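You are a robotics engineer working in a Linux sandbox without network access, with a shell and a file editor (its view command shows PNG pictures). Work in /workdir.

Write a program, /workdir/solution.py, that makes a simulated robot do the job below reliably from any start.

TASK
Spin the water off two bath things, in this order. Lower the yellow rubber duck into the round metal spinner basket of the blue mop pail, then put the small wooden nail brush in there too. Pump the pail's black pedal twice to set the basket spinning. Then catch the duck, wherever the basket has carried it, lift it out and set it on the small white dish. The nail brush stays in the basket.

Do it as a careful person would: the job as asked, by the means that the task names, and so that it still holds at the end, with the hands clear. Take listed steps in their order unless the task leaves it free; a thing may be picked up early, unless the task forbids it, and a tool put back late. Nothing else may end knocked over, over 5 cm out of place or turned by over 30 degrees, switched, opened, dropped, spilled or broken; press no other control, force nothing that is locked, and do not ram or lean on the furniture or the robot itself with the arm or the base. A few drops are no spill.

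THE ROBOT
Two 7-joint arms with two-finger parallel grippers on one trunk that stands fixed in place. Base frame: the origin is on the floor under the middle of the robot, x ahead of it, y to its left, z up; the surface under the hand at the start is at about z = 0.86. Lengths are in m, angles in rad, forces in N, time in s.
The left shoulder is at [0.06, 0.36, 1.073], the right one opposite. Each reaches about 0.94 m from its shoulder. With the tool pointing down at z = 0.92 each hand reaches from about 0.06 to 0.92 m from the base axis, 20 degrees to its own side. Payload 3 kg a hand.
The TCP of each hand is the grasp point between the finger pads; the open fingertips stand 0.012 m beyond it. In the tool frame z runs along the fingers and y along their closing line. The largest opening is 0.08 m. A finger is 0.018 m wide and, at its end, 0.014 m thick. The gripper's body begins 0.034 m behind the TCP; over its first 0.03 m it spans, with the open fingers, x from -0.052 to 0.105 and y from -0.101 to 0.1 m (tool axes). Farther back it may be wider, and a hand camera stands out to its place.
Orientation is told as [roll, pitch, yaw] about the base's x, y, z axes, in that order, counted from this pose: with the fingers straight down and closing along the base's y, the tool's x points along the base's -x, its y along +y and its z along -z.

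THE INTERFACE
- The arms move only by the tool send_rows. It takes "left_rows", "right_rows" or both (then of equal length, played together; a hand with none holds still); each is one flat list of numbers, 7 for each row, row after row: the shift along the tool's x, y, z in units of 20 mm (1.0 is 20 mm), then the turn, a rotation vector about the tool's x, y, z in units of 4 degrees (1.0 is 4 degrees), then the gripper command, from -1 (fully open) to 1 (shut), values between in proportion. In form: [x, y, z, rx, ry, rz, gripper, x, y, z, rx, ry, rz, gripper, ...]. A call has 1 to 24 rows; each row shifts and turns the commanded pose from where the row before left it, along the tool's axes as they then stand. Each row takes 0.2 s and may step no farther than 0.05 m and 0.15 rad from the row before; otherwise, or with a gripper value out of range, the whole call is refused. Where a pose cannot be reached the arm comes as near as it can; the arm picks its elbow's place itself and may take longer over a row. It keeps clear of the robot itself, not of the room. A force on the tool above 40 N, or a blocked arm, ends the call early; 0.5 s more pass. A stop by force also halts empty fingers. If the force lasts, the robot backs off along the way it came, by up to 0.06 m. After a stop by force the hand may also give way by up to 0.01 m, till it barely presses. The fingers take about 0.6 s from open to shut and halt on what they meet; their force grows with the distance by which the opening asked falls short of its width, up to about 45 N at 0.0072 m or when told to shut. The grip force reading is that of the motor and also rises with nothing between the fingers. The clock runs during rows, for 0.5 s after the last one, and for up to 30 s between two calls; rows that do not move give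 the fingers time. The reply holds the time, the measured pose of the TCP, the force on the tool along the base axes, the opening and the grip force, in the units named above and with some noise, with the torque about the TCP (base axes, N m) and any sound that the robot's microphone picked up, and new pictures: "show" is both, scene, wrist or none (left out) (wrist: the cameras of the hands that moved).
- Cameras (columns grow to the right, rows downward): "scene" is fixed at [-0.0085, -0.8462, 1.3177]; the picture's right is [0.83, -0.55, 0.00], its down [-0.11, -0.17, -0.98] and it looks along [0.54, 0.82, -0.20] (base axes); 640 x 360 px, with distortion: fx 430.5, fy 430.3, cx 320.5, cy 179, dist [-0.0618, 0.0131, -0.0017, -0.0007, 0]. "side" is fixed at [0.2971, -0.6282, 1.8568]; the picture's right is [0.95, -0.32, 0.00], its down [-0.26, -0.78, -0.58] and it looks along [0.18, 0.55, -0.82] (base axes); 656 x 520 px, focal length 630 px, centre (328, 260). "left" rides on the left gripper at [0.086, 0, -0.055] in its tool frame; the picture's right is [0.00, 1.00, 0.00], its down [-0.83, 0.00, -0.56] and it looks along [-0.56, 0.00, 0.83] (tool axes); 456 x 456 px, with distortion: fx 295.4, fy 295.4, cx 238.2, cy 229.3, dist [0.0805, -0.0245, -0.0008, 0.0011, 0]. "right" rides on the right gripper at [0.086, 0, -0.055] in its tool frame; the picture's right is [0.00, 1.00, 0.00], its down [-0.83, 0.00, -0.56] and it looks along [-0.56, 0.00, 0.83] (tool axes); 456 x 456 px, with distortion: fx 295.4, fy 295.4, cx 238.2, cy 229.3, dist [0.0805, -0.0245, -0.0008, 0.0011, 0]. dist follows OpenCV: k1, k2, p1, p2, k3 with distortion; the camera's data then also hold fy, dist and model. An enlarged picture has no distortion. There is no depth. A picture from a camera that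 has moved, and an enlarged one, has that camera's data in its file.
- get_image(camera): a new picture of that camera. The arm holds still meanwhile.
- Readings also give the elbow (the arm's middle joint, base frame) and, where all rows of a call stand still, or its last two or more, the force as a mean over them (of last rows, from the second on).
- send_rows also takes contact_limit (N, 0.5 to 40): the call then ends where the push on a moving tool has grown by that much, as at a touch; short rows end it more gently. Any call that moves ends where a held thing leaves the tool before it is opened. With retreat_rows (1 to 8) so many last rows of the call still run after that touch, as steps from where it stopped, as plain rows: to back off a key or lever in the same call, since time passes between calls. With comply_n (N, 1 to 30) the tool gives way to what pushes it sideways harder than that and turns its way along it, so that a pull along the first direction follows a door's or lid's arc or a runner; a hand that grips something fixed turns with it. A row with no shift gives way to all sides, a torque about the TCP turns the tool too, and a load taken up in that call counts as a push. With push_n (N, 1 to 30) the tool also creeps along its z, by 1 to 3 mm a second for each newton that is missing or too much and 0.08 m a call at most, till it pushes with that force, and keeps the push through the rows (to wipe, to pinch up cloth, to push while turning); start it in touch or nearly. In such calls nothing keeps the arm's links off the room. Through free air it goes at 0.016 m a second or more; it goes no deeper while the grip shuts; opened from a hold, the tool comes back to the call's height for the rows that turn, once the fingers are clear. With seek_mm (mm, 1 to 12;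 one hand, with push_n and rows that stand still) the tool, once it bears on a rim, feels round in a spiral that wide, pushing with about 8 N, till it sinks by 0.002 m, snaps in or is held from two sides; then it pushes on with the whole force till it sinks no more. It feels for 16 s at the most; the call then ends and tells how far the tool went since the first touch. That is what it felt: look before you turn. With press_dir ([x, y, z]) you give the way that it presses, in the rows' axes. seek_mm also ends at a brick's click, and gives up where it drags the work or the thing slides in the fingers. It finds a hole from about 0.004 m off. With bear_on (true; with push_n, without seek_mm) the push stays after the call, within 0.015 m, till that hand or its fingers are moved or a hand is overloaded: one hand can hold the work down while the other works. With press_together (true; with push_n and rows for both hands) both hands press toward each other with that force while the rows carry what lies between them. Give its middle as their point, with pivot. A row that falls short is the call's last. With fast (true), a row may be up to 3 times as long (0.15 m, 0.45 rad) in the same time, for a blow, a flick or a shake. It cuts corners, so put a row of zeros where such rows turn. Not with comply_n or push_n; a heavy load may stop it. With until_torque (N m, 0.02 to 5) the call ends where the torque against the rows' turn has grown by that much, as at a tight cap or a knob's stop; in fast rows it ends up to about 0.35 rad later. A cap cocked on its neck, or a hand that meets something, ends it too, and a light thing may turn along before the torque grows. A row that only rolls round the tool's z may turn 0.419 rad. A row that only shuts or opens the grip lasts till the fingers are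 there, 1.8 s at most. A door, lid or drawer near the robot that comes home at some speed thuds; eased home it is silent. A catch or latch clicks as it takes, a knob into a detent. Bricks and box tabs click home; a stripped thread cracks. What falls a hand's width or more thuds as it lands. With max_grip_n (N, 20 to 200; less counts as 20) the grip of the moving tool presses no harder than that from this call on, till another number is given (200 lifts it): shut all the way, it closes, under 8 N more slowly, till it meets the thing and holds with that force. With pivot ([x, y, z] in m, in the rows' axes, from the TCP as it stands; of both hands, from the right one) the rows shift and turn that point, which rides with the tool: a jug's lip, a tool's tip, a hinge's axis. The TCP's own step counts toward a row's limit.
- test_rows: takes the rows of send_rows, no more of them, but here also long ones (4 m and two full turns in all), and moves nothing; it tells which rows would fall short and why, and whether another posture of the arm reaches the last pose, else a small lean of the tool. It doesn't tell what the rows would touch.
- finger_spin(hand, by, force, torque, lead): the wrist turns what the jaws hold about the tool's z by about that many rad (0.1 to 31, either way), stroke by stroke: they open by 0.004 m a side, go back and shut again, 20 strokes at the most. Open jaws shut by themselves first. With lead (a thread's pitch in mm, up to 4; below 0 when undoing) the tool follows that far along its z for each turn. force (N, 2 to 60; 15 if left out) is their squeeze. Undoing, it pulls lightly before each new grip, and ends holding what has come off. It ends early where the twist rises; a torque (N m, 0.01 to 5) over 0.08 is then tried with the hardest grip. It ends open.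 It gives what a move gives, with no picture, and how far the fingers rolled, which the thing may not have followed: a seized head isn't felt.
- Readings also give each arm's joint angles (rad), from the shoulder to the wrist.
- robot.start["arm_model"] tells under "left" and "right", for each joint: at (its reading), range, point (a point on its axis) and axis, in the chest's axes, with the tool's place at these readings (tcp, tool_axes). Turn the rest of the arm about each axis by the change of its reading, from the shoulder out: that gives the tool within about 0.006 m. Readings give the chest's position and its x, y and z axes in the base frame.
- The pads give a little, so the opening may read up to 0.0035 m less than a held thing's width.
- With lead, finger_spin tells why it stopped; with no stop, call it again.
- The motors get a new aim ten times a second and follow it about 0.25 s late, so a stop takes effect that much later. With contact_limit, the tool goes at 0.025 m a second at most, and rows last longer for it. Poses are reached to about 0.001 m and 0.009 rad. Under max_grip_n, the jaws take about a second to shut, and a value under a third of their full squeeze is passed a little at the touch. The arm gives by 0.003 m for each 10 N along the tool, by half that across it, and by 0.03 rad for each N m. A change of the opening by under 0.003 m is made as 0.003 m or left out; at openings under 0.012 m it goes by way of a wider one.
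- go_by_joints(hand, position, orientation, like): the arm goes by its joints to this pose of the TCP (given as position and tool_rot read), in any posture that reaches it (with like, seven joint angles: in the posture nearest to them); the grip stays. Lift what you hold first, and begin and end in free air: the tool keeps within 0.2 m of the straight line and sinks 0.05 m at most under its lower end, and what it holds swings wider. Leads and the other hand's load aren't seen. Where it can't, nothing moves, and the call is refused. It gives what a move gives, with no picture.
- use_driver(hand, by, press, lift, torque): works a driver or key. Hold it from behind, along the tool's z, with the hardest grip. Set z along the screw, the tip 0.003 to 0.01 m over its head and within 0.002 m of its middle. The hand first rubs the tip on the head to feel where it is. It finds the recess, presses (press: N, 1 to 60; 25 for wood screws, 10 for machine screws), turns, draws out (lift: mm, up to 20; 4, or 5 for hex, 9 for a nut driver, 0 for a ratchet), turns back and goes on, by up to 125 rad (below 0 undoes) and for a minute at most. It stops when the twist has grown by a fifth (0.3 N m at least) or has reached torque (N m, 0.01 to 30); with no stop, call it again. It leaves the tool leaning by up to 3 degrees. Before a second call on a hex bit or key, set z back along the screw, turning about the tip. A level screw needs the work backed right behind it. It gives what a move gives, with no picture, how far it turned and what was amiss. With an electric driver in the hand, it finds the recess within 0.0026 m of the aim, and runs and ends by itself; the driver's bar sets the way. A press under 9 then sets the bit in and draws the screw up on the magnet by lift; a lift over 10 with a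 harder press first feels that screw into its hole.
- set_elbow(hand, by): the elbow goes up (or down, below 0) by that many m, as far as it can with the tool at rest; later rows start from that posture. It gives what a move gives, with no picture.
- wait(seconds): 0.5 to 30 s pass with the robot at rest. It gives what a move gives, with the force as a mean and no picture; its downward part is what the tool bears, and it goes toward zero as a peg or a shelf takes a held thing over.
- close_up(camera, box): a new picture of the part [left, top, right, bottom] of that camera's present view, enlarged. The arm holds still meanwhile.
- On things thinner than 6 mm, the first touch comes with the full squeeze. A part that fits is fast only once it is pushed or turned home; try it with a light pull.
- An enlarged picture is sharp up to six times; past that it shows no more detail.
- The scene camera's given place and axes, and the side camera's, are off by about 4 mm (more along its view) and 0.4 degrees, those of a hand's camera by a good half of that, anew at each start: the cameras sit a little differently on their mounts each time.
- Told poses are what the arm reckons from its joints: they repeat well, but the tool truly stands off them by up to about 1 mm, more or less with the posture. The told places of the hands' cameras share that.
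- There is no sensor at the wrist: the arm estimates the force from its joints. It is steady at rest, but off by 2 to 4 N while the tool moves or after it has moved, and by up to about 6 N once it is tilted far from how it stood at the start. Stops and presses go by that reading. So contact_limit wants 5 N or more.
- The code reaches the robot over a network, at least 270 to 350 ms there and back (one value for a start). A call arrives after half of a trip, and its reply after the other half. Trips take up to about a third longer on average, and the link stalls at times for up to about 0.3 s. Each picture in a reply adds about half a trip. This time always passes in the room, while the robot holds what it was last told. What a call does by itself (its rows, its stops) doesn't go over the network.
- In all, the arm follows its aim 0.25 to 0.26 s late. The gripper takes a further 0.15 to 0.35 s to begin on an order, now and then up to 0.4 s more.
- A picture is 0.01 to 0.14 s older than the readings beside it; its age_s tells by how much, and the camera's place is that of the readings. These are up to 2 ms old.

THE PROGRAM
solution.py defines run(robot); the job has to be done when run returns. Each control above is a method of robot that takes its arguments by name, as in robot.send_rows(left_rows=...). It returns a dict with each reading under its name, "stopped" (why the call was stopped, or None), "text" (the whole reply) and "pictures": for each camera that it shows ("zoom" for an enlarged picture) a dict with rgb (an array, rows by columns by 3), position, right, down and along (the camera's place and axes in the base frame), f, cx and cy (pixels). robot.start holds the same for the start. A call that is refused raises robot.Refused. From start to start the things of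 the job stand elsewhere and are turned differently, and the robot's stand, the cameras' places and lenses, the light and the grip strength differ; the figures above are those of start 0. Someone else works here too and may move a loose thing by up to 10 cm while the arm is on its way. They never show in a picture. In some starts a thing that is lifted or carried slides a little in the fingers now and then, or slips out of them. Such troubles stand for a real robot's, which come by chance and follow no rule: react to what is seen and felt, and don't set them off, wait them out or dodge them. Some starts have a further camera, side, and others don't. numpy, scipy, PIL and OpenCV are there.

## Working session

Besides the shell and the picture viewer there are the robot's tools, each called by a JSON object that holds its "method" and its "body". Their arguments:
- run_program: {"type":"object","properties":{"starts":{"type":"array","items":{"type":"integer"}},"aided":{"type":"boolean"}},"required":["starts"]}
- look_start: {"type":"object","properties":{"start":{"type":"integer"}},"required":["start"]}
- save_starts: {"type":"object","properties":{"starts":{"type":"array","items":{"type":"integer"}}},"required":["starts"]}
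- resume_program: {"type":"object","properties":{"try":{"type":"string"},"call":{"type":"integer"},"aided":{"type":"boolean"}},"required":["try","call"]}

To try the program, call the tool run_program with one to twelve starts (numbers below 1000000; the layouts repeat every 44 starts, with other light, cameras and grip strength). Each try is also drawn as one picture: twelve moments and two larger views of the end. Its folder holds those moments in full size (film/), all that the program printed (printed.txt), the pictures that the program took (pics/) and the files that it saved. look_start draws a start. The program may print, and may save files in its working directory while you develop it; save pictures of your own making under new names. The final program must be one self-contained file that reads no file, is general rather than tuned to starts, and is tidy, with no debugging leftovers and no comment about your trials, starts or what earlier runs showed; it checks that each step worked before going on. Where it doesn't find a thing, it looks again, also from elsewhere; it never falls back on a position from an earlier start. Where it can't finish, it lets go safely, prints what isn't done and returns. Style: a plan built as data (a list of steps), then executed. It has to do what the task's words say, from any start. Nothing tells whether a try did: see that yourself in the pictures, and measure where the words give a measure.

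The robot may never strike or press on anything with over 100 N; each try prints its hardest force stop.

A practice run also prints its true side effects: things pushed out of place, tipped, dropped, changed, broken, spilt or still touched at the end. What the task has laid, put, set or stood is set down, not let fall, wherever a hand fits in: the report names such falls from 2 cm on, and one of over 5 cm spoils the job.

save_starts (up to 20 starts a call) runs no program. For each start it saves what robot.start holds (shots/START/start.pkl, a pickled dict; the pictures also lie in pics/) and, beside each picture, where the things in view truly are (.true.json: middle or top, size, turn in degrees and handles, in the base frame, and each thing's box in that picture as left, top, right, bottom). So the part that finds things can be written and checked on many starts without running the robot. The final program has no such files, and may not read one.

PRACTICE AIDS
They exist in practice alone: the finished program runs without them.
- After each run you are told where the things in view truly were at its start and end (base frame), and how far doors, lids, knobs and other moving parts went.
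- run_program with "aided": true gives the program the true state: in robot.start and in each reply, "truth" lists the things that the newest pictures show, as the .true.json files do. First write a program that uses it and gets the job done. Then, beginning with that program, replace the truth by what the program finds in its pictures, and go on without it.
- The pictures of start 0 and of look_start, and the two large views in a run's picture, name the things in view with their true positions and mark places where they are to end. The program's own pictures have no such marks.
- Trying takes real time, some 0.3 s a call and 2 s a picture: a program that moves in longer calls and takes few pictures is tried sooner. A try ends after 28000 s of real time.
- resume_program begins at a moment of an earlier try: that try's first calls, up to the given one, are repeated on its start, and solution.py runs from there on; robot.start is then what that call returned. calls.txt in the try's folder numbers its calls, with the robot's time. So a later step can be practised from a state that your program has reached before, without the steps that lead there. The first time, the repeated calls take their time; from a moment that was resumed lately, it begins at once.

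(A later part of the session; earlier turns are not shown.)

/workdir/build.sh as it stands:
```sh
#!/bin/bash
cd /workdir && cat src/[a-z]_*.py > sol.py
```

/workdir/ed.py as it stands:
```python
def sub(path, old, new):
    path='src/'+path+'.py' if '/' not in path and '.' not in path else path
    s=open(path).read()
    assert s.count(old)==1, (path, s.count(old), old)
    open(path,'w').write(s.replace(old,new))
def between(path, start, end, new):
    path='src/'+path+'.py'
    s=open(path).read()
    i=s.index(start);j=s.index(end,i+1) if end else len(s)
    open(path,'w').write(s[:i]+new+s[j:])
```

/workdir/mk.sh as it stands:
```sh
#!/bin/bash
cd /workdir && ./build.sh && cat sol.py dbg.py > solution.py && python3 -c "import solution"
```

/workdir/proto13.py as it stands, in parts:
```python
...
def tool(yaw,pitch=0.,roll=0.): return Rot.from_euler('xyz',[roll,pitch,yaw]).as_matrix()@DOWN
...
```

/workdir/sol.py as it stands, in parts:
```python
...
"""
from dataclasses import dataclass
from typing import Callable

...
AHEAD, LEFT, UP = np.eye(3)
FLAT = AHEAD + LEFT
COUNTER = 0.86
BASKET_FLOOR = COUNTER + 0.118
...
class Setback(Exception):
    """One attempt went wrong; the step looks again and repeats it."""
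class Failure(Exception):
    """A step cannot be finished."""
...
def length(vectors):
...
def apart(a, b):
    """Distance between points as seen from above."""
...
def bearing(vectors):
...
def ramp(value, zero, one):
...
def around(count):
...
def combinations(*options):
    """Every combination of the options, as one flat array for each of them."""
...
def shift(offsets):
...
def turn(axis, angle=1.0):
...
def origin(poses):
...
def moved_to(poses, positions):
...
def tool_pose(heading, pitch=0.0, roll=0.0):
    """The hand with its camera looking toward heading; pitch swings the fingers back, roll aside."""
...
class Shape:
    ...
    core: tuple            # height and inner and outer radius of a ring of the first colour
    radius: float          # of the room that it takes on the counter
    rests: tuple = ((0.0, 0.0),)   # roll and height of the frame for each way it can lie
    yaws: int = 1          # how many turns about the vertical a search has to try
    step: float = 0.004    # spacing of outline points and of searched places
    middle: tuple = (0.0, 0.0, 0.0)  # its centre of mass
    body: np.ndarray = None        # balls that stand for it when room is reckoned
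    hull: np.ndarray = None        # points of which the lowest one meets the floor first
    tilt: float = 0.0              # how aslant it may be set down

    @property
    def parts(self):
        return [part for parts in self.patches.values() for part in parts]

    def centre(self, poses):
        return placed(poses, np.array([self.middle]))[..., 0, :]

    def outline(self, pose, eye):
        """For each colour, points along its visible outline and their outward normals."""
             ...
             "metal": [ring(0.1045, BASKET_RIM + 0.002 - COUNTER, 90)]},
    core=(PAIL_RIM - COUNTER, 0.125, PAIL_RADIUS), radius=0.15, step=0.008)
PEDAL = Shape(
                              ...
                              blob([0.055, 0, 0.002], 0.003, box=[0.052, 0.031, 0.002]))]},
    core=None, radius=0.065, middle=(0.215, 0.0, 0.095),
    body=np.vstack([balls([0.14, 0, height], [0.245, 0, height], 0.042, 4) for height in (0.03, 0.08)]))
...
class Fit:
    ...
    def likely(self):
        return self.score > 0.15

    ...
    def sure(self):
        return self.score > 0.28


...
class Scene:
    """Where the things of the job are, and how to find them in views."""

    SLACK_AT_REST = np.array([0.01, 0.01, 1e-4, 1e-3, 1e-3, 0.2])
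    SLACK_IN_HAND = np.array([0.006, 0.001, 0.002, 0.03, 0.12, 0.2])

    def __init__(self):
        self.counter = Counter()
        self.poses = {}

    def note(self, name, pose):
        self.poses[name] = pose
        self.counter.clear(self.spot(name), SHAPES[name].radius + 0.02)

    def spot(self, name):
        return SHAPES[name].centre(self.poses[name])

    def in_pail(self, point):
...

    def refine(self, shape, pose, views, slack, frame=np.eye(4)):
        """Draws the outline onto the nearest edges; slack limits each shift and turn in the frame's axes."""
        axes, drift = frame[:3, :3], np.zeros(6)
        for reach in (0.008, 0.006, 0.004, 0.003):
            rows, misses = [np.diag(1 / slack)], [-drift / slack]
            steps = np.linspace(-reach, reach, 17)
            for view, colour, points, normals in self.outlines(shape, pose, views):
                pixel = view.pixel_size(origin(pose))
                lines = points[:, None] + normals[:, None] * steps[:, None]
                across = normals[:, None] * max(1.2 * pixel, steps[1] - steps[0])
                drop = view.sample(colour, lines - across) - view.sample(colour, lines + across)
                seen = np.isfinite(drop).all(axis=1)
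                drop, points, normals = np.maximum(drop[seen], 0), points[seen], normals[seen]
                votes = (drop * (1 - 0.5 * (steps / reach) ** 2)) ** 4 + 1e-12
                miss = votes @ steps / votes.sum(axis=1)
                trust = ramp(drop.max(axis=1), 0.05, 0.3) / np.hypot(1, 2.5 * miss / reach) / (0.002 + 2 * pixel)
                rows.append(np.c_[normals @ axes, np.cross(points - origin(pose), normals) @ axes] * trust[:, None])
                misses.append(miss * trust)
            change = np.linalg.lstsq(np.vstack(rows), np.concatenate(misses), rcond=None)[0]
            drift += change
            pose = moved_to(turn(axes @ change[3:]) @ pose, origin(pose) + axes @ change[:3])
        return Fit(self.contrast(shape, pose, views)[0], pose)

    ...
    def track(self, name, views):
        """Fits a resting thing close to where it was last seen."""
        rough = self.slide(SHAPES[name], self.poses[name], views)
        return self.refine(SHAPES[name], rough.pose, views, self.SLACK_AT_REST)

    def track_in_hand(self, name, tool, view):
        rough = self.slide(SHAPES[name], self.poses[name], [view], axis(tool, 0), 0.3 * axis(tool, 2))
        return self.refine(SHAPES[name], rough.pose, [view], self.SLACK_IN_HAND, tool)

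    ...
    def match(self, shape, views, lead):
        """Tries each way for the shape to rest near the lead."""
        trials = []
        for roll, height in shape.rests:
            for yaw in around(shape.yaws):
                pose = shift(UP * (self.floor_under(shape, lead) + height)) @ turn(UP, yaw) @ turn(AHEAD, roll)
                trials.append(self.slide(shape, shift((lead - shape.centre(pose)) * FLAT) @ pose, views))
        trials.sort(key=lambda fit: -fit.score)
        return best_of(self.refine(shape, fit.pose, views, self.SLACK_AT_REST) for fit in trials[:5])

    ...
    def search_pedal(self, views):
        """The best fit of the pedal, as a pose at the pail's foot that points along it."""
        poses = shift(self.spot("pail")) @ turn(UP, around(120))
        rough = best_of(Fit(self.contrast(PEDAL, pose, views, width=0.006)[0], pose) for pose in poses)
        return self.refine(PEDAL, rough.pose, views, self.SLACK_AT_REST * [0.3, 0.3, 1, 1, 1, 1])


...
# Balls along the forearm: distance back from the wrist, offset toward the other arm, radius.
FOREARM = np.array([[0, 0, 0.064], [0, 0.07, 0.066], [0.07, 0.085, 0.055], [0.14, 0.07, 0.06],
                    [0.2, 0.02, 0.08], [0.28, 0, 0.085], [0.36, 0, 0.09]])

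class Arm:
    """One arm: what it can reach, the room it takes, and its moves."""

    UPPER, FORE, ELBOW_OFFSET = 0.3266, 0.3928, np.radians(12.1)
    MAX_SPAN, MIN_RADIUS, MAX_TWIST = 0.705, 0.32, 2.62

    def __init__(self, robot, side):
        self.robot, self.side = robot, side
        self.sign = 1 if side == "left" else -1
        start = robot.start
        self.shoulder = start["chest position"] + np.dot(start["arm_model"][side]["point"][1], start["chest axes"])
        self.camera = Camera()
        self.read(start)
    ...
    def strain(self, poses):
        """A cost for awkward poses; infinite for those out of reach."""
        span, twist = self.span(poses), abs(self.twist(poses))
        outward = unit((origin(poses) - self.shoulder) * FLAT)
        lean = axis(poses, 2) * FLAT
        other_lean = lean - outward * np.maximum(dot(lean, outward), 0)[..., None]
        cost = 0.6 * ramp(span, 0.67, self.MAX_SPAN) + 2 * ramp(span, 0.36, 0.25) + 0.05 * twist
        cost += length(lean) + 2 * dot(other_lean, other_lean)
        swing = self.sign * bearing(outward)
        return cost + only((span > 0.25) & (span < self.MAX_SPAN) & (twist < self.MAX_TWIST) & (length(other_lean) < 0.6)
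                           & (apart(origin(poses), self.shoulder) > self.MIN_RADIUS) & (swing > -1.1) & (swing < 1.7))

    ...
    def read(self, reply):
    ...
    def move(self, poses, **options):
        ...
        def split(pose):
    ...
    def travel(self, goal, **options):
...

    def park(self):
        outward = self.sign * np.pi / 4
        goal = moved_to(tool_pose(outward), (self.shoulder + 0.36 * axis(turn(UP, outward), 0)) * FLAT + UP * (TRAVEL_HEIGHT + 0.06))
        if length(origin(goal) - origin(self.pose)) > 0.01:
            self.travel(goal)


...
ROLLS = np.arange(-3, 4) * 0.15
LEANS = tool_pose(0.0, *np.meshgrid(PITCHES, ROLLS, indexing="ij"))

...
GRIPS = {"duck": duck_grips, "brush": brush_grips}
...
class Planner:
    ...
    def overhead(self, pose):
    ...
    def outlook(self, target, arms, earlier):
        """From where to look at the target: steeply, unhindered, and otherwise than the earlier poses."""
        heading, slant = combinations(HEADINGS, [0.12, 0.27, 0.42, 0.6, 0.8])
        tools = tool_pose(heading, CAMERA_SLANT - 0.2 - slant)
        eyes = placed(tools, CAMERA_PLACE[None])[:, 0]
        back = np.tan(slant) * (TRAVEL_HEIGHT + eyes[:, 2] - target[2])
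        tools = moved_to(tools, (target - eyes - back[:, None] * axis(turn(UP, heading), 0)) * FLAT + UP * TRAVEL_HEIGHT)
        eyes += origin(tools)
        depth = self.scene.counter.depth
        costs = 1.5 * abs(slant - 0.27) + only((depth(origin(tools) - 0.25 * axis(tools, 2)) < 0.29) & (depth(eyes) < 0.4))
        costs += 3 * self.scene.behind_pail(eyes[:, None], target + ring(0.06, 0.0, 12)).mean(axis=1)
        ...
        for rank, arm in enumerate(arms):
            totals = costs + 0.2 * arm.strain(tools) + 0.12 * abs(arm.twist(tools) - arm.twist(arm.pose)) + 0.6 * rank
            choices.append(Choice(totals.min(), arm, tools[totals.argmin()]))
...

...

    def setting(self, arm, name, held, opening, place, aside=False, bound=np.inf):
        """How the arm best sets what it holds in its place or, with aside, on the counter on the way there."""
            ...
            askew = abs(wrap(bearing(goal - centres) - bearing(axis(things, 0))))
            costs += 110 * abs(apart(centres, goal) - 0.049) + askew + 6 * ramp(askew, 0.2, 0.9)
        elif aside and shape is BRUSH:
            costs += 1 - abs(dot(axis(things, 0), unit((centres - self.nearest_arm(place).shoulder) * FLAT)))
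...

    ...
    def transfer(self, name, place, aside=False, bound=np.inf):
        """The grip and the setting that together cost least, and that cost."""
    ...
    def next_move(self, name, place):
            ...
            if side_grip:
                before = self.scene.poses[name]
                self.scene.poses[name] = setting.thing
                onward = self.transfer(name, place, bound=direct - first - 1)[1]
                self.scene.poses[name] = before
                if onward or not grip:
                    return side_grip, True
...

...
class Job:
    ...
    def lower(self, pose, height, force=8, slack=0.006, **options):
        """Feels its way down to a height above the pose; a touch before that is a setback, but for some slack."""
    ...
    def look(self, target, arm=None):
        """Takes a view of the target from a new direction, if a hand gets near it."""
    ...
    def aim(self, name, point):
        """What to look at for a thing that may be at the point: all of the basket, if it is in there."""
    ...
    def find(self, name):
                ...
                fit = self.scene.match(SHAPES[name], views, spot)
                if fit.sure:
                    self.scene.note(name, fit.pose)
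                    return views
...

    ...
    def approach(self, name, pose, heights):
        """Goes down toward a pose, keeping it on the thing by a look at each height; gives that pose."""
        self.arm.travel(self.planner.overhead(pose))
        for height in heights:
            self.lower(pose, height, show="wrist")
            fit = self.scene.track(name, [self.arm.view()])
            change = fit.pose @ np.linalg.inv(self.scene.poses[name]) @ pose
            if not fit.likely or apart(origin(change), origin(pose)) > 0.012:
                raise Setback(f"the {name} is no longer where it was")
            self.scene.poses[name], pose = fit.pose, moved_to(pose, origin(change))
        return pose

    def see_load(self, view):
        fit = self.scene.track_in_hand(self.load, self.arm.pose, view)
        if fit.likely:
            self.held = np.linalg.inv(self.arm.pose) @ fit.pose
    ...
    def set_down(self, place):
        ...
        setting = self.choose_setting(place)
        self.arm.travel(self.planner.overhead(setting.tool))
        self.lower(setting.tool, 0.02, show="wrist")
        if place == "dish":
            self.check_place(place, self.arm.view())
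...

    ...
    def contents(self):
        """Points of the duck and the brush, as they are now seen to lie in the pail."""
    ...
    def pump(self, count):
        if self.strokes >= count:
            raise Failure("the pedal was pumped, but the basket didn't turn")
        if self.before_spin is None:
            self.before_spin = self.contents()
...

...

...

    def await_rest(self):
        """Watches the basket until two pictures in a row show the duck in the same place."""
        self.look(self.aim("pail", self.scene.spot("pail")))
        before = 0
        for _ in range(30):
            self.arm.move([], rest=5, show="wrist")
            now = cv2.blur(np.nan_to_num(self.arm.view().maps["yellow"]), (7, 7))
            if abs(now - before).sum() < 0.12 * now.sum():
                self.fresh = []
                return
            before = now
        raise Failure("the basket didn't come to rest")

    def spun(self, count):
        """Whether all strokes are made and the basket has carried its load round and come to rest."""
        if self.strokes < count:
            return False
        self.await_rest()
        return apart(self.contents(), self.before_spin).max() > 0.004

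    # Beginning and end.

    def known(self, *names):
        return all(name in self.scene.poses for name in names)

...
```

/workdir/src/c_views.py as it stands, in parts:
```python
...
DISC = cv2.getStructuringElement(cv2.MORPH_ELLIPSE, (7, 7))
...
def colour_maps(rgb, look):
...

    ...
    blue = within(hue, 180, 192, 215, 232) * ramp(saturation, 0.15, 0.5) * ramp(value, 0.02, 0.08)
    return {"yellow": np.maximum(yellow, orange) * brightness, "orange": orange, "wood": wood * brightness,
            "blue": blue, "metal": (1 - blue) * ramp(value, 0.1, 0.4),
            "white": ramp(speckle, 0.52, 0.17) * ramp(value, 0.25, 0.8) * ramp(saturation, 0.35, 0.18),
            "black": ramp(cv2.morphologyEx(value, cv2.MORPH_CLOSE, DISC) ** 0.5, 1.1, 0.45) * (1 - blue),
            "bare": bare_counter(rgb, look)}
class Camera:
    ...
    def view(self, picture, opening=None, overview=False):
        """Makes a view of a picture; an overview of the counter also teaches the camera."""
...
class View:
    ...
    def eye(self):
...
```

```bash
cd /workdir && python - <<'EOF'
from ed import *
sub('b_shapes','''    tilt: float = 0.0              # how aslant it may be set down
''','''    tilt: float = 0.0              # how aslant it may be set down
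    slack: tuple = (0.01, 0.01, 1e-4, 1e-3, 1e-3, 0.2)   # how far a fit may shift and turn it
''')
sub('b_shapes','radius=0.15, step=0.008)','radius=0.15, step=0.008,\n    slack=(0.01, 0.01, 0.004, 1e-3, 1e-3, 1e-3))')
sub('b_shapes','core=None, radius=0.065, middle=(0.215, 0.0, 0.095),','core=None, radius=0.065, middle=(0.215, 0.0, 0.095), slack=(0.003, 0.003, 1e-4, 1e-3, 1e-3, 0.2),')
sub('b_shapes','return self.score > 0.15','return self.score > 0.12')
sub('b_shapes','return self.score > 0.28','return self.score > 0.26')
sub('c_views','''    return {"yellow"''','''    # The pedal is glossy: it looks dark, or grey and smooth where it mirrors a lamp.
    dark = ramp(cv2.morphologyEx(value, cv2.MORPH_CLOSE, DISC) ** 0.5, 1.1, 0.45)
    black = np.maximum(0.65 * dark, ramp(speckle, 0.6, 0.25) * ramp(value, 2.5, 1.2)) * (1 - blue)
    return {"yellow"''')
sub('c_views','''"black": ramp(cv2.morphologyEx(value, cv2.MORPH_CLOSE, DISC) ** 0.5, 1.1, 0.45) * (1 - blue),''','''"black": black,''')
sub('d_scene','''    SLACK_AT_REST = np.array([0.01, 0.01, 1e-4, 1e-3, 1e-3, 0.2])
''','')
sub('d_scene','''    def refine(self, shape, pose, views, slack, frame=np.eye(4)):
        """Draws the outline onto the nearest edges; slack limits each shift and turn in the frame's axes."""
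        axes, drift = frame[:3, :3], np.zeros(6)
''','''    def refine(self, shape, pose, views, tool=None):
        """Draws the outline onto the nearest edges, as far as its support or the tool allows."""
        axes, drift = np.eye(3) if tool is None else tool[:3, :3], np.zeros(6)
        slack = np.array(shape.slack if tool is None else self.SLACK_IN_HAND)
''')
sub('d_scene','SLACK_IN_HAND = np.array([0.006, 0.001, 0.002, 0.03, 0.12, 0.2])','SLACK_IN_HAND = (0.006, 0.001, 0.002, 0.03, 0.12, 0.2)')
sub('d_scene','rough.pose, views, self.SLACK_AT_REST)','rough.pose, views)')
sub('d_scene','[view], self.SLACK_IN_HAND, tool)','[view], tool)')
sub('d_scene','fit.pose, views, self.SLACK_AT_REST)','fit.pose, views)')
sub('d_scene','views, self.SLACK_AT_REST * [0.3, 0.3, 1, 1, 1, 1])','views)')
sub('d_scene','''        self.poses[name] = pose
''','''        self.poses[name] = moved_to(pose, origin(pose) * FLAT + UP * COUNTER) if name == "pail" else pose
''')
sub('e_arm','''FOREARM = np.array([[0, 0, 0.064], [0, 0.07, 0.066], [0.07, 0.085, 0.055], [0.14, 0.07, 0.06],
                    [0.2, 0.02, 0.08], [0.28, 0, 0.085], [0.36, 0, 0.09]])''','''FOREARM = np.array([[0, 0, 0.068], [0, 0.07, 0.078], [0.07, 0.085, 0.073], [0.14, 0.07, 0.08],
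                    [0.2, 0.02, 0.095], [0.28, 0, 0.1], [0.36, 0, 0.105]])''')
sub('e_arm','0.705, 0.32, 2.62','0.705, 0.26, 2.62')
sub('e_arm','swing > -1.1','swing > -1.2')
sub('e_arm','''    def park(self):''','''    def raise_elbow(self):
        """Gives the arm the posture that its room is reckoned for."""
        self.read(self.robot.set_elbow(hand=self.side, by=0.3))

    def park(self):''')
sub('f_planner','+ 0.6 * rank','+ 1.3 * rank')
sub('g_job','''                if fit.sure:
                    self.scene.note(name, fit.pose)''','''                if fit.sure or (fit.likely and name in GRIPS and self.scene.in_pail(spot)):
                    self.scene.note(name, fit.pose)''')
sub('g_job','''        self.arm.travel(self.planner.overhead(pose))
        for height in heights:
            self.lower(pose, height, show="wrist")
            fit = self.scene.track(name, [self.arm.view()])
            change = fit.pose @ np.linalg.inv(self.scene.poses[name]) @ pose
            if not fit.likely or apart(origin(change), origin(pose)) > 0.012:
                raise Setback(f"the {name} is no longer where it was")
            self.scene.poses[name], pose = fit.pose, moved_to(pose, origin(change))
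        return pose
''','''        self.arm.travel(self.planner.overhead(pose))
        self.arm.raise_elbow()
        for height in heights:
            self.lower(pose, height, show="wrist")
            before, fit = self.scene.poses[name], self.scene.track(name, [self.arm.view()])
            change = origin(fit.pose @ np.linalg.inv(before) @ pose) - origin(pose)
            if not fit.likely or length(change) > 0.012:
                raise Setback(f"the {name} is no longer where it was")
            # A change of a few millimetres is as likely to be this one view's error.
            step = shift(change * FLAT * np.interp(length(change), [0.004, 0.008], [0.5, 1]))
            self.scene.poses[name], pose = step @ before, step @ pose
        return pose
''')
sub('g_job','''        self.arm.travel(self.planner.overhead(setting.tool))
        self.lower(setting.tool, 0.02''','''        self.arm.travel(self.planner.overhead(setting.tool))
        self.arm.raise_elbow()
        self.lower(setting.tool, 0.02''')
sub('g_job','''        if self.strokes >= count:
            raise Failure("the pedal was pumped, but the basket didn't turn")
''','')
between('g_job','    def await_rest','    # Beginning and end','''    def await_rest(self):
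        """Watches until two pictures in a row show the duck in one place; tells if it moved."""
        self.look(self.aim("pail", self.scene.spot("pail")))
        before = 0
        for count in range(30):
            self.arm.move([], rest=5, show="wrist")
            now = cv2.blur(np.nan_to_num(self.arm.view().maps["yellow"]), (7, 7))
            if abs(now - before).sum() < 0.12 * now.sum():
                self.fresh = []
                return count > 1
            before = now
        raise Failure("the basket didn't come to rest")

    def spun(self, count):
        """Whether all strokes are made and the basket has carried its load round and stopped."""
        if self.strokes < count:
            return False
        if self.await_rest() or apart(self.contents(), self.before_spin).max() > 0.004:
            return True
        self.strokes = 0
        raise Setback("the strokes didn't turn the basket")

''')
EOF
grep -n "SLACK_AT_REST" src/*.py; ./mk.sh; cat t20.out | grep -c .; grep X t20.out
```

```text
35
23 [ 0.78 -0.05] |111110002211 |111121113321 |56655644XXX6 |XXXXX333XXXX
```

```bash
cd /workdir && python - <<'EOF'
from ed import *
sub('g_job','''        if self.await_rest() or apart(self.contents(), self.before_spin).max() > 0.004:
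            return True
''','''        seen_turning = self.await_rest()
        if apart(self.contents(), self.before_spin).max() > 0.004 or seen_turning:
            return True
''')
EOF
./mk.sh; sleep 100; cat t20.out | grep -c .; grep X t20.out; SHORT=1 python t16.py 23 6 17 | cut -c1-260
```

```text
42
23 [ 0.78 -0.05] |111110002211 |111121113321 |56655644XXX6 |XXXXX333XXXX
23 duck   [aside l c 0.7 lean0.45 sp0.67 tw 0.8 sk 45 > l c 3.5 lean0.45 sp0.57 tw 0.7 1.3s] [l c 0.3 lean0.15 sp0.65 tw 2.5 sk-30 > l c 2.8 lean0.15 sp0.70 tw-2.3 1.3s] r0.044 f3 fall0.001
23 brush  [l c 0.6 lean0.45 sp0.48 tw-2.5 sk  0 > l c 8.7 lean0.45 sp0.69 tw-2.4 4.9s] r0.043 f-15 fall0.032
6 duck   [r c 0.0 lean0.00 sp0.60 tw-0.2 sk-15 > r c 0.8 lean0.00 sp0.65 tw-0.0 0.4s] r0.050 f10 fall0.000
6 brush  [r c 2.4 lean0.45 sp0.62 tw-2.1 sk-45 > r c 2.2 lean0.00 sp0.62 tw-2.5 0.4s] r0.049 f9 fall0.019
17 duck   [l c 1.1 lean0.47 sp0.37 tw 0.1 sk-30 > l c 2.3 lean0.30 sp0.45 tw 0.6 0.6s] r0.049 f-2 fall0.004
17 brush  [l c 0.6 lean0.30 sp0.37 tw-1.9 sk  0 > l c 2.3 lean0.00 sp0.46 tw-1.2 1.4s] r0.046 f14 fall0.016
```

```bash
cd /workdir && (SHORT=1 python t16.py $(seq 0 21) > a.out &  SHORT=1 python t16.py $(seq 22 43) > b.out; wait); cat a.out b.out | python -c "
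import sys,re
L=sys.stdin.read().split('\n')
for a,b in zip(L[0::2],L[1::2]):
    def f(l):
        m=re.findall(r'\[(aside )?(\w) c ?([\d.]+) lean([\d.]+).*?> \w c ?([\d.]+) .*? ([\d.]+)s\]',l)
        return ' '.join(('A' if x[0] else '')+f'{x[1]}:{x[2]}/{x[4]}({x[5]}s)' for x in m)+' '+l.split(']')[-1]
    print(a.split()[0],f(a),'|',f(b))
"
```

```text
0 l:0.1/1.2(0.5s)  r0.044 f-3 fall-0.000 | r:0.5/3.0(6.0s)  r0.046 f14 fall0.016
1 l:0.1/0.6(0.3s)  r0.050 f-0 fall0.000 | r:0.7/1.7(1.3s)  r0.050 f180 fall0.018
2 l:0.0/0.6(0.3s)  r0.050 f0 fall0.000 | r:0.5/2.5(2.2s)  r0.044 f0 fall0.018
3 l:0.3/2.6(0.4s)  r0.041 f-0 fall0.003 | r:0.5/3.2(3.0s)  r0.050 f-180 fall0.018
4 l:1.2/2.3(0.7s)  r0.049 f-16 fall0.015 | l:0.6/2.0(1.2s)  r0.050 f-180 fall0.018
5 l:0.7/2.0(0.4s)  r0.044 f-0 fall0.006 | l:0.4/3.4(11.7s)  r0.050 f0 fall0.018
6 r:0.0/0.8(0.5s)  r0.050 f10 fall0.000 | r:2.4/2.2(0.6s)  r0.049 f9 fall0.019
7 l:0.4/1.3(0.6s)  r0.045 f-4 fall0.003 | r:1.4/2.6(13.2s)  r0.045 f-160 fall0.016
8 l:0.5/3.7(4.8s)  r0.030 f7 fall0.002 | r:1.2/7.8(16.9s)  r0.052 f155 fall0.018
9 l:0.0/3.4(3.6s)  r0.050 f0 fall0.003 | Al:0.0/1.7(3.3s) r:0.5/1.8(1.0s)  r0.050 f0 fall0.018
10 l:0.1/0.6(0.4s)  r0.050 f-0 fall0.000 | l:2.3/2.0(0.6s)  r0.049 f9 fall0.019
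11 l:0.3/1.3(0.4s)  r0.050 f0 fall0.001 | r:3.9/2.1(1.9s)  r0.049 f9 fall0.019
12 l:0.3/1.4(0.5s)  r0.049 f-10 fall0.001 | l:0.8/2.2(3.2s)  r0.050 f-0 fall0.018
13 l:1.8/2.5(1.4s)  r0.040 f-3 fall0.003 | r:0.7/3.6(8.7s)  r0.050 f-180 fall0.018
14 l:0.8/1.3(0.6s)  r0.045 f-11 fall0.001 | r:0.6/3.6(10.8s)  r0.046 f-24 fall0.019
15 l:0.0/1.6(0.5s)  r0.041 f-0 fall0.003 | l:1.6/6.5(6.9s)  r0.029 f77 fall0.019
16 r:0.1/0.8(0.4s)  r0.050 f-10 fall0.000 | r:0.7/2.4(1.9s)  r0.046 f14 fall0.016
17 l:1.1/2.3(0.9s)  r0.049 f-2 fall0.004 | l:0.6/2.3(1.9s)  r0.046 f14 fall0.016
18 r:0.3/2.2(0.5s)  r0.044 f-3 fall0.003 | r:0.7/2.6(3.8s)  r0.050 f-0 fall0.018
19 Al:0.3/0.3(1.4s) r:0.0/0.6(0.3s)  r0.050 f-0 fall0.000 | l:0.8/3.6(3.3s)  r0.049 f176 fall0.018
20 l:0.4/1.1(0.4s)  r0.043 f-0 fall0.003 | l:0.5/3.6(9.2s)  r0.046 f14 fall0.016
21 r:0.4/0.6(0.4s)  r0.050 f0 fall0.000 | r:0.5/2.9(2.9s)  r0.044 f-0 fall0.018
22 l:1.4/1.8(1.1s)  r0.044 f2 fall0.003 | r:0.5/2.5(2.7s)  r0.050 f0 fall0.018
23 Al:0.7/3.5(1.3s) l:0.3/2.8(1.3s)  r0.044 f3 fall0.001 | l:0.6/8.7(5.1s)  r0.043 f-15 fall0.032
24 r:0.2/1.2(0.5s)  r0.044 f-3 fall0.000 | l:1.1/2.8(2.5s)  r0.045 f20 fall0.016
25 r:0.9/2.1(0.5s)  r0.050 f-0 fall0.004 | r:0.5/2.5(2.0s)  r0.044 f180 fall0.018
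26 l:0.3/2.2(0.4s)  r0.044 f3 fall0.003 | l:0.6/3.0(4.5s)  r0.050 f180 fall0.018
27 l:0.3/1.7(0.6s)  r0.051 f0 fall0.007 | r:0.5/2.0(1.2s)  r0.045 f180 fall0.016
28 r:0.1/0.8(0.5s)  r0.050 f10 fall0.000 | l:1.2/2.1(2.1s)  r0.049 f4 fall0.018
29 Al:0.7/0.2(1.2s) l:0.1/0.6(0.3s)  r0.050 f0 fall0.000 | l:1.4/2.0(2.5s)  r0.045 f-20 fall0.016
30 l:0.1/1.2(0.5s)  r0.050 f0 fall0.000 | r:0.5/1.8(1.2s)  r0.050 f0 fall0.018
31 l:1.0/3.3(3.0s)  r0.048 f0 fall0.011 | r:0.6/2.1(1.3s)  r0.050 f-180 fall0.018
32 l:0.0/1.2(0.5s)  r0.050 f0 fall0.000 | Ar:0.2/0.2(3.3s) r:0.5/1.8(1.4s)  r0.050 f180 fall0.018
33 l:0.1/0.6(0.5s)  r0.050 f0 fall0.000 | r:0.5/2.5(2.2s)  r0.044 f-180 fall0.018
34 r:0.4/1.3(0.6s)  r0.045 f11 fall0.001 | l:1.1/3.8(4.8s)  r0.026 f-92 fall0.018
35 Al:2.2/0.5(2.1s) r:0.0/0.6(0.3s)  r0.050 f-0 fall0.000 | l:0.5/2.5(2.9s)  r0.044 f180 fall0.018
36 l:0.1/0.6(0.4s)  r0.050 f-0 fall0.000 | l:1.4/2.0(1.7s)  r0.045 f-20 fall0.016
37 r:0.1/0.6(0.4s)  r0.050 f0 fall0.000 | l:1.3/1.8(1.1s)  r0.049 f-4 fall0.018
38 l:0.4/1.9(0.6s)  r0.038 f-12 fall0.000 | r:0.5/4.4(17.6s)  r0.050 f-180 fall0.018
39 Al:0.7/3.1(1.8s) l:0.1/1.2(0.4s)  r0.050 f0 fall0.000 | Al:0.0/1.2(3.2s) r:0.5/1.8(1.1s)  r0.050 f180 fall0.018
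40 r:0.6/1.7(0.5s)  r0.050 f-7 fall0.003 | r:1.3/2.2(2.5s)  r0.044 f-166 fall0.016
41 l:0.1/0.7(0.4s)  r0.050 f-0 fall0.000 | r:0.6/1.8(1.4s)  r0.050 f0 fall0.018
42 l:0.3/2.6(0.4s)  r0.041 f0 fall0.003 | Al:0.0/1.7(3.9s) r:0.5/3.2(3.9s)  r0.050 f0 fall0.018
43 l:0.0/1.6(0.4s)  r0.041 f0 fall0.003 | r:0.6/3.2(5.0s)  r0.050 f0 fall0.018
```

```bash
cd /workdir && python - <<'EOF'
from ed import *
sub('a_geometry','from dataclasses import dataclass\n','from contextlib import contextmanager\nfrom dataclasses import dataclass\nfrom functools import cached_property\n')
sub('d_scene','''    def spot(self, name):''','''    @contextmanager
    def supposing(self, name, pose):
        before, self.poses[name] = self.poses[name], pose
        yield
        self.poses[name] = before

    def spot(self, name):''')
sub('f_planner','''                before = self.scene.poses[name]
                self.scene.poses[name] = setting.thing
                onward = self.transfer(name, place, bound=direct - first - 1)[1]
                self.scene.poses[name] = before
''','''                with self.scene.supposing(name, setting.thing):
                    onward = self.transfer(name, place, bound=direct - first - 1)[1]
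''')
sub('f_planner','''            costs += 110 * abs(apart(centres, goal) - 0.049) + askew + 6 * ramp(askew, 0.2, 0.9)
''','''            costs += 200 * abs(apart(centres, goal) - BERTH) + askew + 6 * ramp(askew, 0.2, 0.9)
            costs += np.interp(bearing(centres - goal), around(12), self.hindrance, period=2 * np.pi)
''')
sub('f_planner','''    def setting(self, arm''','''    @cached_property
    def hindrance(self):
        """For twelve places of the duck in the basket, what it adds to the cost for the brush."""
        holds = [np.linalg.inv(moved_to(tool_pose(0.0, pitch), along * AHEAD + 0.016 * UP))
                 for pitch, along in zip(*combinations([-0.3, 0.3], [-0.025, 0.025]))]
        middle = shift(self.scene.spot("pail") * FLAT + UP * BASKET_FLOOR)
        costs = np.full(12, 8.0)
        for index, duck in enumerate(middle @ turn(UP, around(12) + np.pi) @ shift(-BERTH * AHEAD)):
            with self.scene.supposing("duck", duck):
                for arm in self.arms:
                    for held in holds:
                        setting = self.setting(arm, "brush", held, 0.054, "pail", bound=costs[index])
                        costs[index] = min(costs[index], setting.cost)
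        return costs - costs.min()

    def setting(self, arm''')
sub('f_planner','''LEANS = tool''','''BERTH = 0.049   # from the middle of the basket to the duck with its tail at the wall
LEANS = tool''')
EOF
./build.sh; cat > sum16.py <<'EOF'
import sys,re
L=sys.stdin.read().split('\n')
for a,b in zip(L[0::2],L[1::2]):
    def f(l):
        m=re.findall(r'\[(aside )?(\w) c ?([\d.]+) lean([\d.]+).*?> \w c ?([\d.]+) .*? ([\d.]+)s\]',l)
        return ' '.join(('A' if x[0] else '')+f'{x[1]}:{x[2]}/{x[4]}({float(x[5]):.0f}s)' for x in m)+' '+l.split(']')[-1]
    print(a.split()[0],f(a),'|',f(b))
EOF
(SHORT=1 python t16.py 0 3 5 7 8 9 13 14 15 > a.out &  SHORT=1 python t16.py 19 20 23 31 34 38 42 43 > b.out; wait); cat a.out b.out | python sum16.py
```

```text
0 l:0.4/0.9(5s)  r0.050 f-10 fall0.000 | r:0.5/2.3(3s)  r0.046 f14 fall0.016
3 Ar:0.7/0.5(7s) r:0.0/0.8(0s)  r0.050 f0 fall0.000 | r:0.5/2.0(1s)  r0.050 f-180 fall0.018
5 l:0.7/2.1(4s)  r0.044 f-0 fall0.006 | l:0.4/3.4(14s)  r0.050 f0 fall0.018
7 l:0.4/1.3(5s)  r0.045 f-4 fall0.003 | r:1.4/2.6(16s)  r0.045 f-160 fall0.016
8 l:0.5/4.8(6s)  r0.041 f9 fall0.002 | l:0.3/6.1(7s)  r0.024 f-114 fall0.019
9 l:0.0/4.0(6s)  r0.050 f0 fall0.003 | Al:0.0/1.7(4s) r:0.5/1.8(1s)  r0.050 f0 fall0.018
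13 l:1.8/2.9(7s)  r0.050 f-8 fall0.003 | r:0.7/1.9(3s)  r0.050 f-180 fall0.018
14 l:0.7/1.3(5s)  r0.045 f-4 fall0.003 | Ar:0.0/0.0(7s) r:0.5/2.4(3s)  r0.050 f0 fall0.018
15 l:0.2/1.5(4s)  r0.050 f0 fall0.001 | l:1.6/4.6(3s)  r0.029 f77 fall0.019
19 Al:0.3/0.3(6s) r:0.0/0.8(0s)  r0.050 f-0 fall0.000 | Al:0.6/0.4(3s) r:0.5/1.8(2s)  r0.050 f-0 fall0.018
20 l:0.4/1.3(4s)  r0.045 f-5 fall0.003 | l:0.5/3.0(7s)  r0.046 f14 fall0.016
23 Al:0.7/3.5(4s) l:0.4/4.7(6s)  r0.046 f-6 fall0.006 | l:0.3/4.1(9s)  r0.050 f0 fall0.018
31 l:1.0/3.9(8s)  r0.048 f0 fall0.011 | r:0.6/2.1(1s)  r0.050 f-180 fall0.018
34 r:0.5/1.4(4s)  r0.045 f4 fall0.003 | l:0.6/4.4(6s)  r0.031 f-120 fall0.019
38 l:0.6/2.0(5s)  r0.045 f-12 fall0.003 | r:0.5/2.5(3s)  r0.050 f180 fall0.018
42 Ar:0.3/0.3(5s) r:0.0/0.8(0s)  r0.050 f0 fall0.000 | Al:0.0/1.7(4s) r:0.5/2.0(1s)  r0.050 f0 fall0.018
43 l:0.2/1.5(4s)  r0.050 f0 fall0.001 | r:0.6/1.9(1s)  r0.050 f0 fall0.018
```

```bash
cd /workdir && ./mk.sh && cat > lg.sh <<'EOF'
#!/bin/bash
# short log of a run
cut -c1-${W:-175} runs/$1/printed.txt | grep -v "search\|mount\|swivel\| look \|transfer\|lower to\|track \|NOTE pail\| pedal \| off \|in hand\|fingers (0.0[1-9]"
EOF
chmod +x lg.sh
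```

```text
(no output)
```

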